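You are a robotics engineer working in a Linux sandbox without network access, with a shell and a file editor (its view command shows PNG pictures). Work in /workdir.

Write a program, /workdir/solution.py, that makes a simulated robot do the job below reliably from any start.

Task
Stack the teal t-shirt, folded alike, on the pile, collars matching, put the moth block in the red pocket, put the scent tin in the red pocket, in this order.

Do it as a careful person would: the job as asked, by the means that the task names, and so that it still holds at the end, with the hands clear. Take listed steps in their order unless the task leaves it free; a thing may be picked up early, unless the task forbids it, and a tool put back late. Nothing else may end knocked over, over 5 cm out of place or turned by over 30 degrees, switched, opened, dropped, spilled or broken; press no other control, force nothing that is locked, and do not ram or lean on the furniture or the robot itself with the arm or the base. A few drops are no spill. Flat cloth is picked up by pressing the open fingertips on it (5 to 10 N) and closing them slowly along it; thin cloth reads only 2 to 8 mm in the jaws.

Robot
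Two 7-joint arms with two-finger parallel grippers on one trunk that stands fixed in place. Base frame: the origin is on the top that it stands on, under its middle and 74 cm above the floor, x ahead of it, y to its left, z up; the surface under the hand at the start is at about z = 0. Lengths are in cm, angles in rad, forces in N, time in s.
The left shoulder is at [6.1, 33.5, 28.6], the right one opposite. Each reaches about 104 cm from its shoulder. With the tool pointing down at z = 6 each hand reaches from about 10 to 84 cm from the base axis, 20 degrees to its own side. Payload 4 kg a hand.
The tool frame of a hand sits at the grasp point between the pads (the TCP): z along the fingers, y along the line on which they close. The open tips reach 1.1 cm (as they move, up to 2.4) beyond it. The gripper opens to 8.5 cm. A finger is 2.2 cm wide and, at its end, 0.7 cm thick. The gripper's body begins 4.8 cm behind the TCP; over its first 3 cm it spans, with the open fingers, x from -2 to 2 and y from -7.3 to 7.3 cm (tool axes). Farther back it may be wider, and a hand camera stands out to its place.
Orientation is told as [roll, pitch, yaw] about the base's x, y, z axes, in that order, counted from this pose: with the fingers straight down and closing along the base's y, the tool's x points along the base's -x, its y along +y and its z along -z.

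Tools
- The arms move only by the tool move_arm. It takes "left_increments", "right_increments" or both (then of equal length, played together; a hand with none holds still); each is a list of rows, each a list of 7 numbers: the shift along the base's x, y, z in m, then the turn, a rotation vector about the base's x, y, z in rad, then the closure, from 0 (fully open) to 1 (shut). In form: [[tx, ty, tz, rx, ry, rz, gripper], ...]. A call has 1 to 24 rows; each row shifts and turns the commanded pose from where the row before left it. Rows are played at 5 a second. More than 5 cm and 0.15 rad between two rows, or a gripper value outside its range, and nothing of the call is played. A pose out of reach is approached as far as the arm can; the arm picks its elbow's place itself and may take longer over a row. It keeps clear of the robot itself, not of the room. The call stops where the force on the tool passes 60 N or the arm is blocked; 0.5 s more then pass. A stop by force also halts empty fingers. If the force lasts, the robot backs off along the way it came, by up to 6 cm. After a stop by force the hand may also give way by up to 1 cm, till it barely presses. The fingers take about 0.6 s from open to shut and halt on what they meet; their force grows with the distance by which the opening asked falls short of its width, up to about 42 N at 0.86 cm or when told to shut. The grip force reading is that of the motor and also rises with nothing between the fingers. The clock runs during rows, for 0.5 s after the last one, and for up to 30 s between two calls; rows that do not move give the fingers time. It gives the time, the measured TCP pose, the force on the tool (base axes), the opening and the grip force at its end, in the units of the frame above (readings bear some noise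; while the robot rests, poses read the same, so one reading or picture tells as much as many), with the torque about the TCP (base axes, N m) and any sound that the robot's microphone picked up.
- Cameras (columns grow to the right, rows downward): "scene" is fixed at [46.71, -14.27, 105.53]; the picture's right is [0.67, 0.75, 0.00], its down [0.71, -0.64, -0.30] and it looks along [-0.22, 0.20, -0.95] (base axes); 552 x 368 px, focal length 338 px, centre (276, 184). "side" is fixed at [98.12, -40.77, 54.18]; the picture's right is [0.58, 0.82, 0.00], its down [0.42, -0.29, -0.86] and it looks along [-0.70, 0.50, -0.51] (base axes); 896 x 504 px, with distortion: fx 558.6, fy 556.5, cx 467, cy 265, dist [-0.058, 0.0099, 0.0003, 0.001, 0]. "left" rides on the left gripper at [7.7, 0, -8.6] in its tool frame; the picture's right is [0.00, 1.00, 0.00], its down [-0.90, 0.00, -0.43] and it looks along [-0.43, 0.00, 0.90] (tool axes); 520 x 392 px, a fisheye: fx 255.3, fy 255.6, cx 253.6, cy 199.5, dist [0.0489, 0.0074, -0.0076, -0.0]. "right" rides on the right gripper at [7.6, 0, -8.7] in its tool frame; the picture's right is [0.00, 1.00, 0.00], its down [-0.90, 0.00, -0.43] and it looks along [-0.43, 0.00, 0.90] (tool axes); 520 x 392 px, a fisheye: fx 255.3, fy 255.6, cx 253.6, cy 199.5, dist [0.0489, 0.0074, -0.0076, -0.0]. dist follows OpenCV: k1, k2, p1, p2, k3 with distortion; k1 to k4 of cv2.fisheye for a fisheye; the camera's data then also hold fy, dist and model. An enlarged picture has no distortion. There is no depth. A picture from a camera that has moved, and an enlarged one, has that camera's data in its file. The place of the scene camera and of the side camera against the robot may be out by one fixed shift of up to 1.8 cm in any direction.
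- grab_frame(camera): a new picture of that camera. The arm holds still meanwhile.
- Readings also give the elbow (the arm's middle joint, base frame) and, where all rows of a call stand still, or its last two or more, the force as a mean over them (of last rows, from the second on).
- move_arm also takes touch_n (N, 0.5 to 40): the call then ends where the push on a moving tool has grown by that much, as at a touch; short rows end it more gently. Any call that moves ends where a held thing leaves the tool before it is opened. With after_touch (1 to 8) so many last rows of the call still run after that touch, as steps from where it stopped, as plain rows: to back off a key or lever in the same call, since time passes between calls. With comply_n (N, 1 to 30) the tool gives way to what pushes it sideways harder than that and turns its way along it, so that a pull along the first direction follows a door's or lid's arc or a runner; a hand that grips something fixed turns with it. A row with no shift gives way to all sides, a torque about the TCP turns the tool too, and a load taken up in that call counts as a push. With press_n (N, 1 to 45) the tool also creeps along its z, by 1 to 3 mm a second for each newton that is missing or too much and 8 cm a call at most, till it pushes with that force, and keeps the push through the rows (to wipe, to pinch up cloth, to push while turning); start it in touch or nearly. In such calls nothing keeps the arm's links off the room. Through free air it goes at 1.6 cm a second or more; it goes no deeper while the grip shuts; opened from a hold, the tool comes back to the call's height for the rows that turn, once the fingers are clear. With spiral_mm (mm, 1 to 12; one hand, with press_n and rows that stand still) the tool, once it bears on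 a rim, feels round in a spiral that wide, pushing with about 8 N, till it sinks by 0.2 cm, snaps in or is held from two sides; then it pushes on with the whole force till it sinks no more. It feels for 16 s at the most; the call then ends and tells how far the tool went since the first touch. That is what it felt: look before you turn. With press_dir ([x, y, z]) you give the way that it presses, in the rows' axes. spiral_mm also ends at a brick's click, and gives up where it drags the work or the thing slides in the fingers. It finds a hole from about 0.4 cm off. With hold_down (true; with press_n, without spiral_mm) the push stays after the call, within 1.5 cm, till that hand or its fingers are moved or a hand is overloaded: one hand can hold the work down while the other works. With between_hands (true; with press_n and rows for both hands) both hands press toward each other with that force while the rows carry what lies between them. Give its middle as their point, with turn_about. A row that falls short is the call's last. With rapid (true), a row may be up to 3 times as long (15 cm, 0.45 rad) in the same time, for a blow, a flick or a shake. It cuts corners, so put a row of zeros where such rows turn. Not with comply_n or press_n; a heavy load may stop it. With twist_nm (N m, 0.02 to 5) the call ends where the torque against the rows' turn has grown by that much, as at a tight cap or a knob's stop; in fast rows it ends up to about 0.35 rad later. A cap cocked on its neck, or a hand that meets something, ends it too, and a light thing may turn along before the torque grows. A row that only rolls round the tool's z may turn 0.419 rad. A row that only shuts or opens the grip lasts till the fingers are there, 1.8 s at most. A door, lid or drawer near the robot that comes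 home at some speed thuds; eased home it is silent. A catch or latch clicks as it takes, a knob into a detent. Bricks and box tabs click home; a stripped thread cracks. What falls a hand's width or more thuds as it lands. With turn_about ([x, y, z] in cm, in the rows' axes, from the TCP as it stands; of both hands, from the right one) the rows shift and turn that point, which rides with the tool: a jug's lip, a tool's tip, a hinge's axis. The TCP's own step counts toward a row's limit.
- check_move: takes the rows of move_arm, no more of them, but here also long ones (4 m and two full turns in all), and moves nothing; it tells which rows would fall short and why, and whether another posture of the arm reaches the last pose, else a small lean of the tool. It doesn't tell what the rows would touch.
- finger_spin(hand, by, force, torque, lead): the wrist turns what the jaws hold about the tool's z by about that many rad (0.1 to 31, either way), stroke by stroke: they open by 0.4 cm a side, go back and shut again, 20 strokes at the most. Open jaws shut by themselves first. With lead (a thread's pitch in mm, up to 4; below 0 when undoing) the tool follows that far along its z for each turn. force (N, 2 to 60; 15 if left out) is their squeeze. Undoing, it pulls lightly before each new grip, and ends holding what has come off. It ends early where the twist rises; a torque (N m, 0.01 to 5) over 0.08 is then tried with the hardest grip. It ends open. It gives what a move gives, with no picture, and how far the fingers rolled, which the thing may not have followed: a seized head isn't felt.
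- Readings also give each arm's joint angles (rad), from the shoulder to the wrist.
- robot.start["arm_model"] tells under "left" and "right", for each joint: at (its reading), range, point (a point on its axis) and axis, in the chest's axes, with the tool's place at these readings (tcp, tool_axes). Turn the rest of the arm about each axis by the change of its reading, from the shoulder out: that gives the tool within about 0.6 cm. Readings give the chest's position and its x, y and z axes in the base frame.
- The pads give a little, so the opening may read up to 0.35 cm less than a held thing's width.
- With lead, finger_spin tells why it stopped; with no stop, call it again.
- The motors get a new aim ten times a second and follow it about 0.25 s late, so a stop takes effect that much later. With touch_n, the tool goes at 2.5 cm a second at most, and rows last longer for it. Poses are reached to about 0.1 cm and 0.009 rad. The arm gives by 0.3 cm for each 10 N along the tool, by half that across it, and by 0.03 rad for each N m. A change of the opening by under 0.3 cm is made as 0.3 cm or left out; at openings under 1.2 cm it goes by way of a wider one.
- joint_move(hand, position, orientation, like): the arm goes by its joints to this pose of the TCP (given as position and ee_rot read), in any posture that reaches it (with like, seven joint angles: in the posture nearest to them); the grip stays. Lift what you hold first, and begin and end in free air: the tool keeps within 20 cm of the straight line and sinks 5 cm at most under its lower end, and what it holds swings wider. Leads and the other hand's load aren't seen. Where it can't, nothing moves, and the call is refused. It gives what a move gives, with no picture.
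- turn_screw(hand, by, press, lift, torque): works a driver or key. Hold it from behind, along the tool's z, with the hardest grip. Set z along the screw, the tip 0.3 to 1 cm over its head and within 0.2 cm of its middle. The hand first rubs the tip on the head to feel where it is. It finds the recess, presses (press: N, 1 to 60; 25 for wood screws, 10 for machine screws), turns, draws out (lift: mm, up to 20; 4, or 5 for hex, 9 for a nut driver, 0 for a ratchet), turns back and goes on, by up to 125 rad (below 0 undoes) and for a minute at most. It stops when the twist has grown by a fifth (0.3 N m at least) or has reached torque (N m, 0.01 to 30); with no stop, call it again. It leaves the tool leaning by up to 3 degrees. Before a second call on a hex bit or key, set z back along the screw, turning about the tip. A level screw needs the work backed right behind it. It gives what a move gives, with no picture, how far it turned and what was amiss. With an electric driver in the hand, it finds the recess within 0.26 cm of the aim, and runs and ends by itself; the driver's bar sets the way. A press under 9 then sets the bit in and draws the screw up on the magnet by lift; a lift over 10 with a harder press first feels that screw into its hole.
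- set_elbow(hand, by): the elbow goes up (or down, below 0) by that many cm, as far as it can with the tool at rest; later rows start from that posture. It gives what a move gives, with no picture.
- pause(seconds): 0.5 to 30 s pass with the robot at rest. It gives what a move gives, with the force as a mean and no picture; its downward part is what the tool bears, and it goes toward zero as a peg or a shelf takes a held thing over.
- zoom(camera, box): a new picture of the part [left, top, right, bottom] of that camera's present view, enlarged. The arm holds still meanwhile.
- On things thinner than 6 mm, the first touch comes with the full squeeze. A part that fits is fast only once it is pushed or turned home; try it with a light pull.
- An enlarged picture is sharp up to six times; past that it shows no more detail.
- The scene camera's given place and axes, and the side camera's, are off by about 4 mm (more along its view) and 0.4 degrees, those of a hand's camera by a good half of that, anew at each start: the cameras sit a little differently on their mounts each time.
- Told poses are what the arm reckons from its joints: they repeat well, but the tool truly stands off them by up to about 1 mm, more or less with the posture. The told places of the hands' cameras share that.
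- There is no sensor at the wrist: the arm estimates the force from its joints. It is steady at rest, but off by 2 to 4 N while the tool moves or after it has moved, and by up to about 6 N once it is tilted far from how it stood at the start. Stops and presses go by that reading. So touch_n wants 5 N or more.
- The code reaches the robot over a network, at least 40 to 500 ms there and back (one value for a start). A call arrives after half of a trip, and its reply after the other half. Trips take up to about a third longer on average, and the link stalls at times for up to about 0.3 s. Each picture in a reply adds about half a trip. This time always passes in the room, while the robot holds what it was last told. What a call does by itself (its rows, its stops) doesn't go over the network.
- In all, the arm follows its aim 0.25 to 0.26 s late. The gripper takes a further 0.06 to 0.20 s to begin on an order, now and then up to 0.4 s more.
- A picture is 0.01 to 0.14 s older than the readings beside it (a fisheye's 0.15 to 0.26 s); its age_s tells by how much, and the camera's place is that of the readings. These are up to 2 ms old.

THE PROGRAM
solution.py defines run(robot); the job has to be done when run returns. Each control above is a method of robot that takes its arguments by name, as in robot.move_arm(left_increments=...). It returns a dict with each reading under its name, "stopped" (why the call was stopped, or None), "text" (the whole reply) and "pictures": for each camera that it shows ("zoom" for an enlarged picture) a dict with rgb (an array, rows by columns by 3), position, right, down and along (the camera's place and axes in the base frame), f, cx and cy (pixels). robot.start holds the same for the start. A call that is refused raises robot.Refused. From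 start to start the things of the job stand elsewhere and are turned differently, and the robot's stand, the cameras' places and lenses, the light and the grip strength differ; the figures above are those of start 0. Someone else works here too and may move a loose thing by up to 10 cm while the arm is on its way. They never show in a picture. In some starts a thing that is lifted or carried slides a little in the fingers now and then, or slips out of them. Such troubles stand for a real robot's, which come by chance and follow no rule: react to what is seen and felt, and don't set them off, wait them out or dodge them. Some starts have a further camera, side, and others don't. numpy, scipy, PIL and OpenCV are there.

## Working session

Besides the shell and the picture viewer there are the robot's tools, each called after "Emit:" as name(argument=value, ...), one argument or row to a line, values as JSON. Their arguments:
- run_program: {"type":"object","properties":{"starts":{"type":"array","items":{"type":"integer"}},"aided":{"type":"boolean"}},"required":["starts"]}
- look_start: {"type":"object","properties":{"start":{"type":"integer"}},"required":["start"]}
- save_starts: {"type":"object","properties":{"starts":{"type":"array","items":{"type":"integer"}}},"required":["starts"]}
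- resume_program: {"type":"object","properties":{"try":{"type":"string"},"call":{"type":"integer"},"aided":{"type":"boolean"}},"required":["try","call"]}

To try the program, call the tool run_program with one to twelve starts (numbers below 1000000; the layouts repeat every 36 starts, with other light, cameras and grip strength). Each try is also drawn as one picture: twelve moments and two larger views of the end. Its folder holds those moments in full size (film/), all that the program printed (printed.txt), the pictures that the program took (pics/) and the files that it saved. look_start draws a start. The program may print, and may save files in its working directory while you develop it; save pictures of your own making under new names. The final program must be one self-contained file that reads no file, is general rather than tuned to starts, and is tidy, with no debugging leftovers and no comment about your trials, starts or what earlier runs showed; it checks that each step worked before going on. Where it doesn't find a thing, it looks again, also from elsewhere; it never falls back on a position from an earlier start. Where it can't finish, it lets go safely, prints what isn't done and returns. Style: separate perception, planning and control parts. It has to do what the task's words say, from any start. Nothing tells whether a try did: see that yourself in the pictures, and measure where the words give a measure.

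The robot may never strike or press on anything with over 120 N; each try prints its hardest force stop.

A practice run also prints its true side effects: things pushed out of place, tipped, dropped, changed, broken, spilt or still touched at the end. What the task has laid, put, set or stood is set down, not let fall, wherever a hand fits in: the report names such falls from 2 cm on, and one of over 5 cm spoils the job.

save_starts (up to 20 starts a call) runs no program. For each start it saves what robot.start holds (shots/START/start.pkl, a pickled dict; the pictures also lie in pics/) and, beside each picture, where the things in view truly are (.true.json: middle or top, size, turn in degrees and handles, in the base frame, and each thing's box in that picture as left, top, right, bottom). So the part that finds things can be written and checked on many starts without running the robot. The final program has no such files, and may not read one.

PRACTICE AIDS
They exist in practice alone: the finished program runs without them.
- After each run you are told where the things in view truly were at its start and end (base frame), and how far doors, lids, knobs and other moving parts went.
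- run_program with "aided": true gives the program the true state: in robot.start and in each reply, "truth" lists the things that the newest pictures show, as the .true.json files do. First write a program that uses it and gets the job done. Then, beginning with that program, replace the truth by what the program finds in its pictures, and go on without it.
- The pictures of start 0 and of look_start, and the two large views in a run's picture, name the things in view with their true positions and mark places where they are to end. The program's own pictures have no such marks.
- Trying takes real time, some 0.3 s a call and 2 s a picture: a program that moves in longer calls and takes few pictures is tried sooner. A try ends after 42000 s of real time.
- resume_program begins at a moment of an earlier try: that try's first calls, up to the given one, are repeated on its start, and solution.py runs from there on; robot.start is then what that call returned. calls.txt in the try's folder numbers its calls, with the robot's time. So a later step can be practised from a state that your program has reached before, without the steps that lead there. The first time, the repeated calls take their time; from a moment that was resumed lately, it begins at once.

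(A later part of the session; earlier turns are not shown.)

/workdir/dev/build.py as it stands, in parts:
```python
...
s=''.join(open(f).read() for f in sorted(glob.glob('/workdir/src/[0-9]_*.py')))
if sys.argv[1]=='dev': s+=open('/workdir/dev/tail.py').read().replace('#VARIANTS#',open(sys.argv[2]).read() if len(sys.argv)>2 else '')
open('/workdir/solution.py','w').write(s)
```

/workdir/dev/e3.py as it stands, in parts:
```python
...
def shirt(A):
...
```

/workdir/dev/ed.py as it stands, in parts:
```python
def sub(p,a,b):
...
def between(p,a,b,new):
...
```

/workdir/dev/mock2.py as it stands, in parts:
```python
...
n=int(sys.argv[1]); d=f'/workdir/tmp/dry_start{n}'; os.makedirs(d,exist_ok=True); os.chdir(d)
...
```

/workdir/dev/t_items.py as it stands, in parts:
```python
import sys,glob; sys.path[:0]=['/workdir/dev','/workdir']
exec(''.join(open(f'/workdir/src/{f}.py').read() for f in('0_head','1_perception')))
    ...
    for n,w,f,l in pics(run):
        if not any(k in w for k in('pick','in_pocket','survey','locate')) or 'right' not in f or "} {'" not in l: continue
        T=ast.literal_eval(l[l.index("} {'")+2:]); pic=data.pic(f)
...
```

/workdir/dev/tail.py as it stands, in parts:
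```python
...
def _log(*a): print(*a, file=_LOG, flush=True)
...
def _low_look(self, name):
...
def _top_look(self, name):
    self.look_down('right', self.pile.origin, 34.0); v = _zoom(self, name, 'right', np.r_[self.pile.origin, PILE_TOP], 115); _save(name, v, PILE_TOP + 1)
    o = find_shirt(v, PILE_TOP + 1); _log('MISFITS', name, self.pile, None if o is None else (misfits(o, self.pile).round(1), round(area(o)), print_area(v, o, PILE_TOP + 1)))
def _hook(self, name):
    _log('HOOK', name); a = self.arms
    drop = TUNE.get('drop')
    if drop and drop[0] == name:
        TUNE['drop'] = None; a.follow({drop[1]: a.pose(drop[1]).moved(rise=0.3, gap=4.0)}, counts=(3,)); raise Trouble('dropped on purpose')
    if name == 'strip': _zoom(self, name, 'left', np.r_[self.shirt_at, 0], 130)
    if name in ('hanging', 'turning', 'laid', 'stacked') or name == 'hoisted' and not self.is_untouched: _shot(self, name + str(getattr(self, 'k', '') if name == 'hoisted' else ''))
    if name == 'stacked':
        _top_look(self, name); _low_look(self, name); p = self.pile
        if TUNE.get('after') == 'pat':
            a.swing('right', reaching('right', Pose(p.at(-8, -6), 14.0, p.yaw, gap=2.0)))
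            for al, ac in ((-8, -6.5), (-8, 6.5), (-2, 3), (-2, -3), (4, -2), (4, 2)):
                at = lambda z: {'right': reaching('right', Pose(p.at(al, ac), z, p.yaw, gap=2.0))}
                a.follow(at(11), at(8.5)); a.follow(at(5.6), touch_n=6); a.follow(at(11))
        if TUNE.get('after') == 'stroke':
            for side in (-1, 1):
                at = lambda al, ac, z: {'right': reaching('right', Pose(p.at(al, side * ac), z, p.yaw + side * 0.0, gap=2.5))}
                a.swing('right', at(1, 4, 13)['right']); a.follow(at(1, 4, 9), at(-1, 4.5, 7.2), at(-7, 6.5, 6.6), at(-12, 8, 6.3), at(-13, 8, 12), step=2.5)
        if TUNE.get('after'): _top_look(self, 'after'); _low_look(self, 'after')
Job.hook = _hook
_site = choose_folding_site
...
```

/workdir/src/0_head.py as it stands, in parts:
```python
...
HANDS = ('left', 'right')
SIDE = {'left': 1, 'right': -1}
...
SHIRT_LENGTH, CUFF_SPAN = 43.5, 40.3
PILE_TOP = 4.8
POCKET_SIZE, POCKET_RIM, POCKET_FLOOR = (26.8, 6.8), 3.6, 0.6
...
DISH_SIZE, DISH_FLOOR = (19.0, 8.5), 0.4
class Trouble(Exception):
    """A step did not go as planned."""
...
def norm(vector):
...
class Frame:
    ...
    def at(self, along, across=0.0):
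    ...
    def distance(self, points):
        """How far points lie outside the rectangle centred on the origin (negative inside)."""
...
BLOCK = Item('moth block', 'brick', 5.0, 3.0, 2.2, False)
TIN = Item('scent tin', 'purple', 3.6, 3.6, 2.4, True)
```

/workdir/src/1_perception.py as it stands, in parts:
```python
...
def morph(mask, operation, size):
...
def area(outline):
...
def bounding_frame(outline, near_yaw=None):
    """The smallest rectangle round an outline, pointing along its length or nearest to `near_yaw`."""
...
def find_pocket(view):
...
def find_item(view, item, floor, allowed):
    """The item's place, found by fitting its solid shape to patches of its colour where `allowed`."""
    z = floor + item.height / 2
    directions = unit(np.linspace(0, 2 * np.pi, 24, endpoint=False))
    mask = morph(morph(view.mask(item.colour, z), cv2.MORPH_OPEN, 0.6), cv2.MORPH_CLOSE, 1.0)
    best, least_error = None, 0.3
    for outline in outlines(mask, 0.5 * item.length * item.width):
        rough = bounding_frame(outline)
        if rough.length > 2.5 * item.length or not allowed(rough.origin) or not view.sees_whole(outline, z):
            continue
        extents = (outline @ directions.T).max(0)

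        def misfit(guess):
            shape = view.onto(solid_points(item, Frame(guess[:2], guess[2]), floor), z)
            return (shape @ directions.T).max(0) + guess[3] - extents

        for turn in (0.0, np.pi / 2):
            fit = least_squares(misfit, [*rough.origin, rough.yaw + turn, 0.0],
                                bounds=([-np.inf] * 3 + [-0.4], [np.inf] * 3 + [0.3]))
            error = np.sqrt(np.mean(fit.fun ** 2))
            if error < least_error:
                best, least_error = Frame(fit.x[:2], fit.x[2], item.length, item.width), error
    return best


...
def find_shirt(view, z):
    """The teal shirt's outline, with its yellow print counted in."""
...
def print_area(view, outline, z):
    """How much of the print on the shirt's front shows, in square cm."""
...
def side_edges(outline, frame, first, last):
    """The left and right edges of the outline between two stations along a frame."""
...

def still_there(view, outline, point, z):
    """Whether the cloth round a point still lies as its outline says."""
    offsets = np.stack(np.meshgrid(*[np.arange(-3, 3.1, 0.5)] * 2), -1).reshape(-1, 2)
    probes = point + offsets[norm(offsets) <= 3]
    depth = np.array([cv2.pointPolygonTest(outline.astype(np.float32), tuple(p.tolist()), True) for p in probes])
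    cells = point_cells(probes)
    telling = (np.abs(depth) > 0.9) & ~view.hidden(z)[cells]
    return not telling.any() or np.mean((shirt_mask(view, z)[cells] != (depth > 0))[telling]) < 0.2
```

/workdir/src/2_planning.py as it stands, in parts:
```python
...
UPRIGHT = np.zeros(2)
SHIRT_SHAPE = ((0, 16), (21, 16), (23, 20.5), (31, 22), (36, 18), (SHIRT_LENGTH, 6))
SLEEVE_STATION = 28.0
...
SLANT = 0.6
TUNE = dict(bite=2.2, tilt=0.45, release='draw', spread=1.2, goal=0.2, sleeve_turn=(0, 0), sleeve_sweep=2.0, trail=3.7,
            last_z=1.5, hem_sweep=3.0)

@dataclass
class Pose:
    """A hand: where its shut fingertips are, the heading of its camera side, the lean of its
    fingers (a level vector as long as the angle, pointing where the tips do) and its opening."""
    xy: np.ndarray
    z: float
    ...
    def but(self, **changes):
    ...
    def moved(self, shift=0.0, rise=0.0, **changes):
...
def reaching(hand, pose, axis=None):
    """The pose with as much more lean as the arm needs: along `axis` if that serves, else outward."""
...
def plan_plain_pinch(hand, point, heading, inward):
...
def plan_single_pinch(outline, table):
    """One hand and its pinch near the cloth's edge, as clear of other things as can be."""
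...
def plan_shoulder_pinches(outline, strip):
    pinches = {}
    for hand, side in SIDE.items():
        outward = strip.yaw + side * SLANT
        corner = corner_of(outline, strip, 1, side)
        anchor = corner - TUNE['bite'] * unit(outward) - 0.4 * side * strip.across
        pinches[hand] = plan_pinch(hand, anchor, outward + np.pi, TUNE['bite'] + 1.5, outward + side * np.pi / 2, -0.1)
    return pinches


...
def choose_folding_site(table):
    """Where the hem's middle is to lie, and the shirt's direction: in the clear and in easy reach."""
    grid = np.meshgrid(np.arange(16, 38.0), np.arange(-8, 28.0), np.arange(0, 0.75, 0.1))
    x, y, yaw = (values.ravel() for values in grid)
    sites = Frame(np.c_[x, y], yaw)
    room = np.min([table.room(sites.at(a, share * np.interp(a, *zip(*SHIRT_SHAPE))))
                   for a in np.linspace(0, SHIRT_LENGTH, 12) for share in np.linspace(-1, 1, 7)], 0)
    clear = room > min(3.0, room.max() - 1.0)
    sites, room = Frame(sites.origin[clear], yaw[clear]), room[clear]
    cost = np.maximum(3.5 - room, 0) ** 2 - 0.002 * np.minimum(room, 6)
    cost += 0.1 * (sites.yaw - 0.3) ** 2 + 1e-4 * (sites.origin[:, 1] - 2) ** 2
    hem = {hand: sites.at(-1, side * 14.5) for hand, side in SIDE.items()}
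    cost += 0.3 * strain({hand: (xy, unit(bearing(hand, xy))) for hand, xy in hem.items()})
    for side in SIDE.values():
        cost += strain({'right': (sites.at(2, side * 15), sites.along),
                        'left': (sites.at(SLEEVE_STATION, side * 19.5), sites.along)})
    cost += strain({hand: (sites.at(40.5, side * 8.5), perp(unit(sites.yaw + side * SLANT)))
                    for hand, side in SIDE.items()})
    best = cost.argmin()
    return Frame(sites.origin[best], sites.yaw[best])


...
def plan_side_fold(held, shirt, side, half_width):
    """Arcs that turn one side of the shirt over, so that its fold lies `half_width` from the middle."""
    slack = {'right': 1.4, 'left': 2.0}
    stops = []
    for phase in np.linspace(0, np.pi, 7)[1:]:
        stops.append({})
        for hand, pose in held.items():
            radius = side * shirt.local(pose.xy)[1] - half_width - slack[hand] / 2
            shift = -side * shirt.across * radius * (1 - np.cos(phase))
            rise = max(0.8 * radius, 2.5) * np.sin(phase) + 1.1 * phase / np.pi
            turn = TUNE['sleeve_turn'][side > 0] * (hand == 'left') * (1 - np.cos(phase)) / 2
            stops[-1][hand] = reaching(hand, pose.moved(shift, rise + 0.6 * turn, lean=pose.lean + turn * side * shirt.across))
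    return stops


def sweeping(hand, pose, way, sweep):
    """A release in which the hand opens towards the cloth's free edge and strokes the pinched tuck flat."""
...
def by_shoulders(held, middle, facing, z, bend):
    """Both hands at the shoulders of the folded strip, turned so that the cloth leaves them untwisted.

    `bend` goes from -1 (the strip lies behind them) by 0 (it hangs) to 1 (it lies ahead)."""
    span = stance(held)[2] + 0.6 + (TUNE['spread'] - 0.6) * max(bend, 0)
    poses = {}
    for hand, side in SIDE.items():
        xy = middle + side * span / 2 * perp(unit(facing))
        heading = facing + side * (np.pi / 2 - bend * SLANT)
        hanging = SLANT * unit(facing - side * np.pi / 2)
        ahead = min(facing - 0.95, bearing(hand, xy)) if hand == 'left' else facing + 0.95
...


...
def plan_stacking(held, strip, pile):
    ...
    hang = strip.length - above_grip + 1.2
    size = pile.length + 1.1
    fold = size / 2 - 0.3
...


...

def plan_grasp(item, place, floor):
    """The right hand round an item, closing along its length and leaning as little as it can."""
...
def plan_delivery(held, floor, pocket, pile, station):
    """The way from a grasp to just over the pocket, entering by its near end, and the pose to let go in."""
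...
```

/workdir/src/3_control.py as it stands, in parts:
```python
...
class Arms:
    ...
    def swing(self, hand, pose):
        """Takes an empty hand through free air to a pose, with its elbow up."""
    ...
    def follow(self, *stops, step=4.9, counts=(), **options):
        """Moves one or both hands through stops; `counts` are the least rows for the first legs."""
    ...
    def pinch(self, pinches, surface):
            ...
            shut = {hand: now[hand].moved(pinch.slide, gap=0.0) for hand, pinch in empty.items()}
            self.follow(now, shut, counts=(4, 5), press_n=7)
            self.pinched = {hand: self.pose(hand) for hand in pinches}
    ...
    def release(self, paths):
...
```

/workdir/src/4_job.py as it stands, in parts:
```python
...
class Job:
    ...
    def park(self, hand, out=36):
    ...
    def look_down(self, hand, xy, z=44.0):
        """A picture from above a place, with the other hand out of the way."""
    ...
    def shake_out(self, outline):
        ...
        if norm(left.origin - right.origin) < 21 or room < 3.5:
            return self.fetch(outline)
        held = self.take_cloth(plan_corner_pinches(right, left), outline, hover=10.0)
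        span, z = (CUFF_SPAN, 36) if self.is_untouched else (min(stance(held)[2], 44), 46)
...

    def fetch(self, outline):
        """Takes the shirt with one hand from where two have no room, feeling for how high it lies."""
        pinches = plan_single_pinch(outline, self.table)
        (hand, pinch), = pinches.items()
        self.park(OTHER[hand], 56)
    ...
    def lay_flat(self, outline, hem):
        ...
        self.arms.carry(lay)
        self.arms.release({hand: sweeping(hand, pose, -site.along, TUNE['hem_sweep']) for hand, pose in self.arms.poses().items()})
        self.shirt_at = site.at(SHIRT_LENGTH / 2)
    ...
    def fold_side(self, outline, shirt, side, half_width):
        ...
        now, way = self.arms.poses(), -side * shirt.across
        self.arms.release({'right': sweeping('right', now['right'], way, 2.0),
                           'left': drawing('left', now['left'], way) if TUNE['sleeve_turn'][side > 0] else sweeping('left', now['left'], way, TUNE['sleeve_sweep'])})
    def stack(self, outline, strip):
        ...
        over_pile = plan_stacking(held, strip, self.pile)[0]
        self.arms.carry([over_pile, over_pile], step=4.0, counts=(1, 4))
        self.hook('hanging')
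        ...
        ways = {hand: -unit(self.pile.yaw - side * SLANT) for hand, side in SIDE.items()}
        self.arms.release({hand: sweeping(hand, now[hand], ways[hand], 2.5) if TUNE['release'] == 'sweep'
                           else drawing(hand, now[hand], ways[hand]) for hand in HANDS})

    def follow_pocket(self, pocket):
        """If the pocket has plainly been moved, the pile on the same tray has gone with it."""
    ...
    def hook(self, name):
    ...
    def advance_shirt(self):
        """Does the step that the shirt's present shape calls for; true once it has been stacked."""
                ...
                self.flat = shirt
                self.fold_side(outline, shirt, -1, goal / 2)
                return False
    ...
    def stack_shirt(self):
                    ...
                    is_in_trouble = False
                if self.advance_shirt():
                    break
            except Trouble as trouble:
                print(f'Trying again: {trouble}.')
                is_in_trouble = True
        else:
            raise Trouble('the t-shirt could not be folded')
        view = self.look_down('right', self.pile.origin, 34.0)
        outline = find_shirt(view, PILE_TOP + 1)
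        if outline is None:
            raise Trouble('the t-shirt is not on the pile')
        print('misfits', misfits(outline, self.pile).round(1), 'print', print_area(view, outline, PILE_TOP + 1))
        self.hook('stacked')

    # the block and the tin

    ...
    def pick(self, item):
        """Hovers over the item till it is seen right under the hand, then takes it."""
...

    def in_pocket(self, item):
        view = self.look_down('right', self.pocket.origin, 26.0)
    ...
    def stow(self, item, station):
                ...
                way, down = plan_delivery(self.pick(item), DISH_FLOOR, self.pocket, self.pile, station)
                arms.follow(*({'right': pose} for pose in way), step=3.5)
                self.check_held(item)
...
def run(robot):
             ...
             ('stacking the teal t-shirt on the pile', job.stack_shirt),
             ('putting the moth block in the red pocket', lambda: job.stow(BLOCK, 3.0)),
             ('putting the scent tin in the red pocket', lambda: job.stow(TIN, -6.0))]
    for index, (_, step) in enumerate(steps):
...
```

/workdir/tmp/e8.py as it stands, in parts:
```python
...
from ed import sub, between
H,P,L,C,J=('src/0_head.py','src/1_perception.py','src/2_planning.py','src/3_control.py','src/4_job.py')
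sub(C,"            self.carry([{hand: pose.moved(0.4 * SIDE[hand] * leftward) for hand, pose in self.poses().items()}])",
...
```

```bash
cd /workdir; cp -r src tmp/src_006; cat > tmp/e9.py <<'E'
import sys; sys.path.insert(0,'/workdir/dev')
from ed import sub, between
H,P,L,C,J=('src/0_head.py','src/1_perception.py','src/2_planning.py','src/3_control.py','src/4_job.py')
sub(P,"""    best, least_error = None, 0.3
""","""    mask &= morph(morph(mask, cv2.MORPH_OPEN, 1.8), cv2.MORPH_DILATE, 1.0)
    best, least_error = None, 0.3
""")
sub(P,"def still_there(","""def find_fault(view, pile):
    \"\"\"What is wrong with the way that the shirt lies on the pile, if anything.\"\"\"
    z = PILE_TOP + 1.4
    outline = find_shirt(view, z)
    if outline is None:
        return 'it is not on the pile'
    local = pile.local(outline) + [0.3, 0]
    half = np.array([pile.length + 1.5, pile.width + 1.2]) / 2
    overhang = np.array([-local.min(0), local.max(0)]) - half
    if np.abs(overhang).max() > 2.4 or np.abs(overhang.sum(0)).max() > 2.4:
        return 'its edges do not match those of the pile'
    edges = np.abs(side_edges(outline, pile, -7, 9)[:, 1:])
    box = bounding_frame(outline)
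    if (edges.max(0) - np.median(edges, 0)).max() > 1.5 or area(outline) < 0.8 * box.length * box.width:
        return 'it is not square'
    if print_area(view, outline, z) < 10:
        return 'its front is not on top'
    return None


def still_there(""")
between(L,'TUNE = dict(','\n\n\n@dataclass\nclass Pose','''TUNE = dict(bite=2.2, tilt=0.4, spread=2.2, goal=-0.6, sleeve_turn=(0, 0), sleeve_sweep=5.0, corner_sweep=2.0,
            hem_slack=1.4, cup=0.0, press=7.0, lean=0.0, inset=0.4)''')
sub(L,"((0, 16), (21, 16),","((-4.5, 15), (0, 16), (21, 16),")
sub(L,"np.linspace(0, SHIRT_LENGTH, 12)","np.linspace(SHIRT_SHAPE[0][0], SHIRT_LENGTH, 13)")
sub(L,"- 0.4 * side * strip.across","- TUNE['inset'] * side * strip.across")
sub(L,"outward + side * np.pi / 2, -0.1)","outward + side * np.pi / 2, TUNE['lean'])")
sub(L,"slack = {'right': 1.4, 'left': 2.0}","slack = {'right': TUNE['hem_slack'], 'left': 2.0}")
sub(L,"(np.pi / 2 - bend * SLANT)","(np.pi / 2 - bend * SLANT + TUNE['cup'] * (1 - abs(bend)))")
between(L,"    size = pile.length + 1.1","def plan_grasp",'''    size = pile.length + 2.2
    fold = pile.length / 2 - 0.25
    hem = fold - (strip.length - size - 1)
    over_hem, grip = hem + 3.7, fold - size + above_grip
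    turning = hang - (fold - hem) + 1.5
    stops = ((over_hem, hang + 2.3, 0), (over_hem + 0.5, hang - 0.2, 0), (over_hem + 6, hang - 4.2, 0),
             (fold + 1, turning, 0), (fold - 7, turning - 4.5, 0.3), (grip + 2.5, 5.0, 0.8), (grip, 1.4, 1))
    return [by_shoulders(held, pile.at(station, 0.7 - 0.5 * bend), pile.yaw, PILE_TOP + z, bend)
            for station, z, bend in stops]


def plan_pats(pile):
    """Straight down and up again with the open fingertips, all over the stacked shirt."""
    poses = []
    for side in SIDE.values():
        for station in (8.5, 4.5, 0.5, -3.5, -8.0)[::side]:
            down = Pose(pile.at(station, side * 4.2), PILE_TOP + 0.7, pile.yaw, gap=5.0)
            up = reaching('right', down.moved(rise=4.8), pile.along)
            poses += [up, up, down.but(lean=up.lean), down.but(lean=up.lean), up, up]
    return poses


def choose_station(pocket, taken):
    """A place along the pocket that is well clear of what already lies in it."""
    return max((3.0, -6.0, 7.5), key=lambda at: min([6.0] + [norm(pocket.at(at) - place.origin) for place in taken]))


''')
sub(C,"press_n=7)","press_n=TUNE['press'])")
sub(J,"TUNE['hem_sweep']","2.5")
sub(J,"sweeping('right', now['right'], way, 2.0)","sweeping('right', now['right'], way, TUNE['corner_sweep'])")
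sub(J,"self.fold_side(outline, shirt, -1, goal / 2)","self.fold_side(outline, shirt, -1, goal / 2 - 0.2)")
sub(J,"[over_pile, over_pile], step=4.0, counts=(1, 4))","[over_pile, over_pile], step=4.0, counts=(1, 2))")
between(J,"        self.arms.release({hand: sweeping(hand, now[hand], ways[hand], 2.5) if","    def follow_pocket","""        self.arms.release({hand: sweeping(hand, now[hand], ways[hand], 2.5) for hand in HANDS})
        self.shirt_at, self.flat, self.is_untouched, self.is_spread = self.pile.origin, None, False, False

    def pat_down(self):
        self.hook('stacked')
        self.park('left')
        pats = plan_pats(self.pile)
        self.arms.swing('right', pats[0].moved(rise=4.0))
        self.arms.follow(*({'right': pose} for pose in pats))
        self.hook('patted')

""")
between(J,"                if self.advance_shirt():","    # the block and the tin","""                if self.advance_shirt():
                    self.pat_down()
                    fault = find_fault(self.look_down('right', self.pile.origin, 34.0), self.pile)
                    if not fault:
                        return
                    print(f'Folding the t-shirt again: {fault}.')
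                    self.take_off_pile()
            except Trouble as trouble:
                print(f'Trying again: {trouble}.')
                is_in_trouble = True
        raise Trouble('the t-shirt could not be folded neatly')

""")
sub(J,"""            return self.fetch(outline)
""","""            return self.fetch(plan_single_pinch(outline, self.table))
""")
sub(J,"""    def fetch(self, outline):
        \"\"\"Takes the shirt with one hand from where two have no room, feeling for how high it lies.\"\"\"
        pinches = plan_single_pinch(outline, self.table)
""","""    def fetch(self, pinches):
        \"\"\"Takes the shirt with one hand from where two have no room, feeling for how high it lies.\"\"\"
""")
sub(J,"""    def follow_pocket(self""","""    def take_off_pile(self):
        self.fetch({'right': plan_plain_pinch('right', self.pile.at(-6.5, -6), self.pile.yaw, self.pile.across)})

    def follow_pocket(self""")
between(J,"    def in_pocket(self, item):","                arms.follow(*({'right': pose} for pose in way)","""    def see_pocket(self):
        \"\"\"The items that lie in the pocket, with their places.\"\"\"
        view = self.look_down('right', self.pocket.origin, 26.0)
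        self.pocket = find_pocket(view) or self.pocket
        places = {item: find_item(view, item, POCKET_FLOOR, lambda point: self.pocket.distance(point) < 0)
                  for item in (BLOCK, TIN)}
        return {item: place for item, place in places.items() if place}

    def stow(self, item):
        arms = self.arms
        for _ in range(5):
            stowed = self.see_pocket()
            if item in stowed:
                return
            try:
                held = self.pick(item)
                station = choose_station(self.pocket, stowed.values())
                way, down = plan_delivery(held, DISH_FLOOR, self.pocket, self.pile, station)
""")
sub(J,"job.stow(BLOCK, 3.0)","job.stow(BLOCK)"); sub(J,"job.stow(TIN, -6.0)","job.stow(TIN)")
T='dev/tail.py'
between(T,"    o = find_shirt(v, PILE_TOP + 1); _log('MISFITS'","def _hook","""    o = find_shirt(v, 6.2); l = self.pile.local(o); _log('MISFITS', name, self.pile, (np.array([-l[:, 0].min() - 12.1, l[:, 0].max() - 11.1, -l[:, 1].min() - 9.6, l[:, 1].max() - 9.6]).round(1), round(area(o)), find_fault(v, self.pile)))
""")
between(T,"    if name == 'stacked':","Job.hook = _hook","""    if name == 'stacked': _top_look(self, name)
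    if name == 'patted':
        _top_look(self, name); _low_look(self, name)
        if TUNE.pop('redo', None): self.take_off_pile(); raise Trouble('redo on purpose')
""")
sub(T,"('hanging', 'turning', 'laid', 'stacked')","('hanging', 'turning', 'laid')")
E
python3 tmp/e9.py; sed -i "s/'in_pocket'/'see_pocket','in_pocket'/" dev/t_items.py; cat > dev/v7.py <<'E'
VARIANTS = {
 0: dict(hem_slack=0.2, press=8.5),
 1: dict(hem_slack=0.2, cup=0.3, press=8.5, corner_sweep=4.0),
 3: dict(cup=0.3, corner_sweep=4.0),
 5: dict(hem_slack=-0.8, press=8.5, inset=0.9),
 7: dict(cup=0.3, press=8.5, inset=0.9, sleeve_turn=(0.5, 0)),
 9: dict(hem_slack=0.2, corner_sweep=4.0, inset=0.9),
 10: dict(hem_slack=0.2, cup=0.3, sleeve_turn=(0.5, 0), goal=0.0),
 11: dict(corner_sweep=4.0, press=8.5, goal=0.0, hem_slack=-0.8, cup=0.3),
 12: dict(corner_sweep=4.0, press=8.5, bite=2.5),
 15: dict(hem_slack=0.2, cup=0.55, inset=0.9, goal=0.0),
 16: dict(hem_slack=-0.8, corner_sweep=4.0, cup=0.3, press=8.5, inset=0.9),
 18: dict(hem_slack=0.2, press=8.5, sleeve_sweep=3.5, redo=True),
}
E
python3 dev/t_items.py runs/006_start* | sed -E 's/ [0-9]+[a-z_]+:[ms]=0\.[0-4]//g' | cut -c1-250; python3 dev/build.py dev dev/v7.py;  bash dev/mockall.sh | grep -v "right j7"
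```

```text
_start0
_start1 3look:s=0.5
start14
start19 134look:m=NONE
_start2 3look:m=0.6 3look:s=0.6 122pick:m=0.7 122pick:s=0.6 132look:m=0.5 146look:m=0.5
_start3 110pick:s=0.5 120look:m=0.5 122pick:s=0.6 125look:s=0.5 127look:s=0.5 129look:m=0.8 133look:s=0.6 135look:m=0.9 137look:m=NONE
_start4 3look:s=0.5
_start5 5look:m=0.5 5look:s=0.5
_start6
_start7
_start8
_start9
0 Folding the t-shirt again: its front is not on top. | Trying again: the teal t-shirt was not found. | Folding the t-shirt again: its front is not on top. | Trying again: the teal t-shirt was not found. | Folding the t-shirt again: its front is not on top. | Trying again: the teal t-shirt was not found. | Stopped: the t-shirt could not be folded neatly. Not done: stacking the teal t-shirt on the pile; putting the moth block in the red pocket; putting the scent tin in the red pocket. |  [26. 18.] 0.1 far 71 left 62 clock 339
1 putting the moth block in the red pocket; putting the scent tin in the red pocket. | '])}") |             ~~~~~~^^^^^^^^^^^^^^^^^^^^^^^^^^^^^^^^^^^^^^^^^^^^^^^^^^^^^^^^^^^^^^^^^^^^^^^^^^^^^^^^^^^^^^^^^^^ |   File "/workdir/dev/mock2.py", line 29, in warn |     import inspect; w=[f.function for f in inspect.stack(0) if f.function in('survey','fetch','trail_out','turn_over','shake_out','lay_flat','fold_side','stack','stow','see_shirt','stack_shirt')][0] |                       ~~~~~~~~~~~~~~~~~~~~~~~~~~~~~~~~~~~~~~~~~~~~~~~~~~~~~~~~~~~~~~~~~~~~~~~~~~~~~~~~~~~~~~~~~~~~~~~~~~~~~~~~~~~~~~~~~~~~~~~~~~~~~~~~~~~~~~~~~~~~~~~~~~~~~~~~~~~~~~~~~~~~~~~~~~~~~^^^ | IndexError: list index out of range |  
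     ('see_shirt', 'arms') -1.1 ('knuckle', 'cam') L[ 45. -36.  46.] R[ 33. -36.  38.]
     ('stack_shirt', 'arms') -0.1 ('knuckle', 'cam') L[ 46. -33.  46.] R[ 33. -36.  38.]
2 Folding the t-shirt again: its front is not on top. | Trying again: the teal t-shirt was not found. | Folding the t-shirt again: its front is not on top. | Trying again: the teal t-shirt was not found. | Folding the t-shirt again: its front is not on top. | Trying again: the teal t-shirt was not found. | Stopped: the t-shirt could not be folded neatly. Not done: stacking the teal t-shirt on the pile; putting the moth block in the red pocket; putting the scent tin in the red pocket. |  [21.  9.] 0.4 far 71 left 69 clock 337
3 putting the moth block in the red pocket; putting the scent tin in the red pocket. | '])}") |             ~~~~~~^^^^^^^^^^^^^^^^^^^^^^^^^^^^^^^^^^^^^^^^^^^^^^^^^^^^^^^^^^^^^^^^^^^^^^^^^^^^^^^^^^^^^^^^^^^ |   File "/workdir/dev/mock2.py", line 29, in warn |     import inspect; w=[f.function for f in inspect.stack(0) if f.function in('survey','fetch','trail_out','turn_over','shake_out','lay_flat','fold_side','stack','stow','see_shirt','stack_shirt')][0] |                       ~~~~~~~~~~~~~~~~~~~~~~~~~~~~~~~~~~~~~~~~~~~~~~~~~~~~~~~~~~~~~~~~~~~~~~~~~~~~~~~~~~~~~~~~~~~~~~~~~~~~~~~~~~~~~~~~~~~~~~~~~~~~~~~~~~~~~~~~~~~~~~~~~~~~~~~~~~~~~~~~~~~~~~~~~~~~~^^^ | IndexError: list index out of range |  
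     ('see_shirt', 'arms') -1.2 ('wrist', 'cam') L[ 50. -42.  45.] R[ 33. -36.  38.]
     ('stack_shirt', 'arms') -0.1 ('wrist', 'cam') L[ 51. -41.  45.] R[ 33. -36.  38.]
4 putting the moth block in the red pocket; putting the scent tin in the red pocket. | '])}") |             ~~~~~~^^^^^^^^^^^^^^^^^^^^^^^^^^^^^^^^^^^^^^^^^^^^^^^^^^^^^^^^^^^^^^^^^^^^^^^^^^^^^^^^^^^^^^^^^^^ |   File "/workdir/dev/mock2.py", line 29, in warn |     import inspect; w=[f.function for f in inspect.stack(0) if f.function in('survey','fetch','trail_out','turn_over','shake_out','lay_flat','fold_side','stack','stow','see_shirt','stack_shirt')][0] |                       ~~~~~~~~~~~~~~~~~~~~~~~~~~~~~~~~~~~~~~~~~~~~~~~~~~~~~~~~~~~~~~~~~~~~~~~~~~~~~~~~~~~~~~~~~~~~~~~~~~~~~~~~~~~~~~~~~~~~~~~~~~~~~~~~~~~~~~~~~~~~~~~~~~~~~~~~~~~~~~~~~~~~~~~~~~~~~^^^ | IndexError: list index out of range |  
     ('see_shirt', 'arms') -5.8 ('wrist', 'cam') L[ 47. -50.  45.] R[ 33. -36.  38.]
     ('stack_shirt', 'arms') -5.5 ('wrist', 'cam') L[ 47. -49.  45.] R[ 33. -36.  38.]
5 putting the moth block in the red pocket; putting the scent tin in the red pocket. | '])}") |             ~~~~~~^^^^^^^^^^^^^^^^^^^^^^^^^^^^^^^^^^^^^^^^^^^^^^^^^^^^^^^^^^^^^^^^^^^^^^^^^^^^^^^^^^^^^^^^^^^ |   File "/workdir/dev/mock2.py", line 29, in warn |     import inspect; w=[f.function for f in inspect.stack(0) if f.function in('survey','fetch','trail_out','turn_over','shake_out','lay_flat','fold_side','stack','stow','see_shirt','stack_shirt')][0] |                       ~~~~~~~~~~~~~~~~~~~~~~~~~~~~~~~~~~~~~~~~~~~~~~~~~~~~~~~~~~~~~~~~~~~~~~~~~~~~~~~~~~~~~~~~~~~~~~~~~~~~~~~~~~~~~~~~~~~~~~~~~~~~~~~~~~~~~~~~~~~~~~~~~~~~~~~~~~~~~~~~~~~~~~~~~~~~~^^^ | IndexError: list index out of range |  
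     ('see_shirt', 'arms') -3.4 ('wrist', 'cam') L[ 47. -43.  45.] R[ 33. -36.  38.]
     ('stack_shirt', 'arms') -2.5 ('wrist', 'cam') L[ 48. -42.  45.] R[ 33. -36.  38.]
6 putting the moth block in the red pocket; putting the scent tin in the red pocket. | '])}") |             ~~~~~~^^^^^^^^^^^^^^^^^^^^^^^^^^^^^^^^^^^^^^^^^^^^^^^^^^^^^^^^^^^^^^^^^^^^^^^^^^^^^^^^^^^^^^^^^^^ |   File "/workdir/dev/mock2.py", line 29, in warn |     import inspect; w=[f.function for f in inspect.stack(0) if f.function in('survey','fetch','trail_out','turn_over','shake_out','lay_flat','fold_side','stack','stow','see_shirt','stack_shirt')][0] |                       ~~~~~~~~~~~~~~~~~~~~~~~~~~~~~~~~~~~~~~~~~~~~~~~~~~~~~~~~~~~~~~~~~~~~~~~~~~~~~~~~~~~~~~~~~~~~~~~~~~~~~~~~~~~~~~~~~~~~~~~~~~~~~~~~~~~~~~~~~~~~~~~~~~~~~~~~~~~~~~~~~~~~~~~~~~~~~^^^ | IndexError: list index out of range |  
     ('see_shirt', 'arms') -1.1 ('wrist', 'cam') L[ 48. -40.  46.] R[ 33. -36.  38.]
     ('stack_shirt', 'arms') 0.2 ('knuckle', 'cam') L[ 47. -36.  46.] R[ 33. -36.  38.]
7 putting the moth block in the red pocket; putting the scent tin in the red pocket. | '])}") |             ~~~~~~^^^^^^^^^^^^^^^^^^^^^^^^^^^^^^^^^^^^^^^^^^^^^^^^^^^^^^^^^^^^^^^^^^^^^^^^^^^^^^^^^^^^^^^^^^^ |   File "/workdir/dev/mock2.py", line 29, in warn |     import inspect; w=[f.function for f in inspect.stack(0) if f.function in('survey','fetch','trail_out','turn_over','shake_out','lay_flat','fold_side','stack','stow','see_shirt','stack_shirt')][0] |                       ~~~~~~~~~~~~~~~~~~~~~~~~~~~~~~~~~~~~~~~~~~~~~~~~~~~~~~~~~~~~~~~~~~~~~~~~~~~~~~~~~~~~~~~~~~~~~~~~~~~~~~~~~~~~~~~~~~~~~~~~~~~~~~~~~~~~~~~~~~~~~~~~~~~~~~~~~~~~~~~~~~~~~~~~~~~~~^^^ | IndexError: list index out of range |  
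     ('stack', 'left j7') -2.85
     ('see_shirt', 'arms') -3.2 ('wrist', 'cam') L[ 45. -42.  46.] R[ 33. -36.  38.]
     ('stack_shirt', 'arms') -1.5 ('knuckle', 'cam') L[ 45. -37.  46.] R[ 33. -36.  38.]
8 47. -59.]. | Trying again: the left hand cannot reach [ 47. -59.]. | Trying again: the left hand cannot reach [ 47. -59.]. | Trying again: the left hand cannot reach [ 47. -59.]. | Trying again: the left hand cannot reach [ 47. -59.]. | Trying again: the left hand cannot reach [ 47. -59.]. | Trying again: the left hand cannot reach [ 47. -59.]. | Trying again: the left hand cannot reach [ 47. -59.]. | Trying again: the left hand cannot reach [ 47. -59.]. | Trying again: the left hand cannot reach [ 47. -59.]. | Stopped: the t-shirt could not be folded neatly. Not done: stacking the teal t-shirt on the pile; putting the moth block in the red pocket; putting the scent tin in the red pocket. 
9 Folding the t-shirt again: its front is not on top. | Folding the t-shirt again: its front is not on top. | Folding the t-shirt again: its front is not on top. | Folding the t-shirt again: its front is not on top. | Stopped: the t-shirt could not be folded neatly. Not done: stacking the teal t-shirt on the pile; putting the moth block in the red pocket; putting the scent tin in the red pocket. |  [20.  4.] 0.6 far 61 left 55 clock 408
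     ('see_shirt', 'arms') -3.6 ('knuckle', 'wrist') L[ 36. -37.  46.] R[ 33. -36.  38.]
10 Folding the t-shirt again: its front is not on top. | Trying again: the teal t-shirt was not found. | Folding the t-shirt again: its front is not on top. | Trying again: the teal t-shirt was not found. | Folding the t-shirt again: its front is not on top. | Trying again: the teal t-shirt was not found. | Stopped: the t-shirt could not be folded neatly. Not done: stacking the teal t-shirt on the pile; putting the moth block in the red pocket; putting the scent tin in the red pocket. |  [26. 18.] 0.0 far 71 left 66 clock 337
     ('see_shirt', 'arms') -0.0 ('knuckle', 'cam') L[ 44. -31.  46.] R[ 33. -36.  38.]
     ('stack_shirt', 'arms') 0.2 ('knuckle', 'cam') L[ 45. -32.  46.] R[ 33. -36.  38.]
11 putting the moth block in the red pocket; putting the scent tin in the red pocket. | '])}") |             ~~~~~~^^^^^^^^^^^^^^^^^^^^^^^^^^^^^^^^^^^^^^^^^^^^^^^^^^^^^^^^^^^^^^^^^^^^^^^^^^^^^^^^^^^^^^^^^^^ |   File "/workdir/dev/mock2.py", line 29, in warn |     import inspect; w=[f.function for f in inspect.stack(0) if f.function in('survey','fetch','trail_out','turn_over','shake_out','lay_flat','fold_side','stack','stow','see_shirt','stack_shirt')][0] |                       ~~~~~~~~~~~~~~~~~~~~~~~~~~~~~~~~~~~~~~~~~~~~~~~~~~~~~~~~~~~~~~~~~~~~~~~~~~~~~~~~~~~~~~~~~~~~~~~~~~~~~~~~~~~~~~~~~~~~~~~~~~~~~~~~~~~~~~~~~~~~~~~~~~~~~~~~~~~~~~~~~~~~~~~~~~~~~^^^ | IndexError: list index out of range | 
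     ('see_shirt', 'arms') -5.7 ('wrist', 'cam') L[ 47. -50.  45.] R[ 33. -36.  38.]
     ('stack_shirt', 'arms') -5.5 ('wrist', 'cam') L[ 48. -49.  45.] R[ 33. -36.  38.]
12 putting the moth block in the red pocket; putting the scent tin in the red pocket. | '])}") |             ~~~~~~^^^^^^^^^^^^^^^^^^^^^^^^^^^^^^^^^^^^^^^^^^^^^^^^^^^^^^^^^^^^^^^^^^^^^^^^^^^^^^^^^^^^^^^^^^^ |   File "/workdir/dev/mock2.py", line 29, in warn |     import inspect; w=[f.function for f in inspect.stack(0) if f.function in('survey','fetch','trail_out','turn_over','shake_out','lay_flat','fold_side','stack','stow','see_shirt','stack_shirt')][0] |                       ~~~~~~~~~~~~~~~~~~~~~~~~~~~~~~~~~~~~~~~~~~~~~~~~~~~~~~~~~~~~~~~~~~~~~~~~~~~~~~~~~~~~~~~~~~~~~~~~~~~~~~~~~~~~~~~~~~~~~~~~~~~~~~~~~~~~~~~~~~~~~~~~~~~~~~~~~~~~~~~~~~~~~~~~~~~~~^^^ | IndexError: list index out of range | 
     ('shake_out', 'arms') 3.0 ('upper', 'fore') L[48. 45. 12.] R[29. 37. 12.]
     ('see_shirt', 'arms') -4.9 ('wrist', 'cam') L[ 47. -45.  45.] R[ 33. -36.  38.]
     ('stack_shirt', 'arms') -4.1 ('wrist', 'cam') L[ 47. -44.  45.] R[ 33. -36.  38.]
13 putting the moth block in the red pocket; putting the scent tin in the red pocket. | '])}") |             ~~~~~~^^^^^^^^^^^^^^^^^^^^^^^^^^^^^^^^^^^^^^^^^^^^^^^^^^^^^^^^^^^^^^^^^^^^^^^^^^^^^^^^^^^^^^^^^^^ |   File "/workdir/dev/mock2.py", line 29, in warn |     import inspect; w=[f.function for f in inspect.stack(0) if f.function in('survey','fetch','trail_out','turn_over','shake_out','lay_flat','fold_side','stack','stow','see_shirt','stack_shirt')][0] |                       ~~~~~~~~~~~~~~~~~~~~~~~~~~~~~~~~~~~~~~~~~~~~~~~~~~~~~~~~~~~~~~~~~~~~~~~~~~~~~~~~~~~~~~~~~~~~~~~~~~~~~~~~~~~~~~~~~~~~~~~~~~~~~~~~~~~~~~~~~~~~~~~~~~~~~~~~~~~~~~~~~~~~~~~~~~~~~^^^ | IndexError: list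 index out of range | 
     ('stack', 'left j7') -2.93
     ('see_shirt', 'arms') -5.3 ('wrist', 'cam') L[ 44. -45.  45.] R[ 33. -36.  38.]
     ('stack_shirt', 'arms') -5.3 ('wrist', 'cam') L[ 44. -45.  45.] R[ 33. -36.  38.]
14 Folding the t-shirt again: its front is not on top. | Trying again: the teal t-shirt was not found. | Folding the t-shirt again: its front is not on top. | Trying again: the teal t-shirt was not found. | Folding the t-shirt again: its front is not on top. | Trying again: the teal t-shirt was not found. | Stopped: the t-shirt could not be folded neatly. Not done: stacking the teal t-shirt on the pile; putting the moth block in the red pocket; putting the scent tin in the red pocket. |  [16.  5.] 0.2 far 61 left 55 clock 338
     ('see_shirt', 'arms') -3.8 ('wrist', 'wrist') L[ 37. -38.  46.] R[ 33. -36.  38.]
     ('stack_shirt', 'arms') -2.0 ('knuckle', 'wrist') L[ 38. -36.  46.] R[ 33. -36.  38.]
15 putting the moth block in the red pocket; putting the scent tin in the red pocket. | '])}") |             ~~~~~~^^^^^^^^^^^^^^^^^^^^^^^^^^^^^^^^^^^^^^^^^^^^^^^^^^^^^^^^^^^^^^^^^^^^^^^^^^^^^^^^^^^^^^^^^^^ |   File "/workdir/dev/mock2.py", line 29, in warn |     import inspect; w=[f.function for f in inspect.stack(0) if f.function in('survey','fetch','trail_out','turn_over','shake_out','lay_flat','fold_side','stack','stow','see_shirt','stack_shirt')][0] |                       ~~~~~~~~~~~~~~~~~~~~~~~~~~~~~~~~~~~~~~~~~~~~~~~~~~~~~~~~~~~~~~~~~~~~~~~~~~~~~~~~~~~~~~~~~~~~~~~~~~~~~~~~~~~~~~~~~~~~~~~~~~~~~~~~~~~~~~~~~~~~~~~~~~~~~~~~~~~~~~~~~~~~~~~~~~~~~^^^ | IndexError: list index out of range | 
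     ('see_shirt', 'arms') -2.1 ('wrist', 'cam') L[ 48. -41.  45.] R[ 33. -36.  38.]
     ('stack_shirt', 'arms') -1.0 ('wrist', 'cam') L[ 49. -40.  45.] R[ 33. -36.  38.]
16 Folding the t-shirt again: its front is not on top. | Trying again: the teal t-shirt was not found. | Folding the t-shirt again: its front is not on top. | Trying again: the teal t-shirt was not found. | Folding the t-shirt again: its front is not on top. | Trying again: the teal t-shirt was not found. | Stopped: the t-shirt could not be folded neatly. Not done: stacking the teal t-shirt on the pile; putting the moth block in the red pocket; putting the scent tin in the red pocket. |  [20.  8.] 0.6 far 61 left 57 clock 340
     ('stack', 'left j7') -2.96
     ('see_shirt', 'arms') -1.7 ('knuckle', 'wrist') L[ 38. -36.  46.] R[ 33. -36.  38.]
     ('stack_shirt', 'arms') -1.6 ('knuckle', 'wrist') L[ 38. -34.  46.] R[ 33. -36.  38.]
17 Folding the t-shirt again: its front is not on top. | Trying again: the teal t-shirt was not found. | Folding the t-shirt again: its front is not on top. | Trying again: the teal t-shirt was not found. | Folding the t-shirt again: its front is not on top. | Trying again: the teal t-shirt was not found. | Stopped: the t-shirt could not be folded neatly. Not done: stacking the teal t-shirt on the pile; putting the moth block in the red pocket; putting the scent tin in the red pocket. |  [26. 17.] 0.1 far 71 left 61 clock 337
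18 putting the moth block in the red pocket; putting the scent tin in the red pocket. | '])}") |             ~~~~~~^^^^^^^^^^^^^^^^^^^^^^^^^^^^^^^^^^^^^^^^^^^^^^^^^^^^^^^^^^^^^^^^^^^^^^^^^^^^^^^^^^^^^^^^^^^ |   File "/workdir/dev/mock2.py", line 29, in warn |     import inspect; w=[f.function for f in inspect.stack(0) if f.function in('survey','fetch','trail_out','turn_over','shake_out','lay_flat','fold_side','stack','stow','see_shirt','stack_shirt')][0] |                       ~~~~~~~~~~~~~~~~~~~~~~~~~~~~~~~~~~~~~~~~~~~~~~~~~~~~~~~~~~~~~~~~~~~~~~~~~~~~~~~~~~~~~~~~~~~~~~~~~~~~~~~~~~~~~~~~~~~~~~~~~~~~~~~~~~~~~~~~~~~~~~~~~~~~~~~~~~~~~~~~~~~~~~~~~~~~~^^^ | IndexError: list index out of range | 
     ('stack', 'left j7') -2.88
     ('see_shirt', 'arms') -6.0 ('wrist', 'cam') L[ 48. -51.  45.] R[ 33. -36.  38.]
     ('stack_shirt', 'arms') -6.0 ('wrist', 'cam') L[ 48. -51.  45.] R[ 33. -36.  38.]
19 Folding the t-shirt again: its front is not on top. | Trying again: the teal t-shirt was not found. | Folding the t-shirt again: its front is not on top. | Trying again: the teal t-shirt was not found. | Folding the t-shirt again: its front is not on top. | Trying again: the teal t-shirt was not found. | Stopped: the t-shirt could not be folded neatly. Not done: stacking the teal t-shirt on the pile; putting the moth block in the red pocket; putting the scent tin in the red pocket. |  [26. 16.] 0.2 far 71 left 68 clock 338
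```

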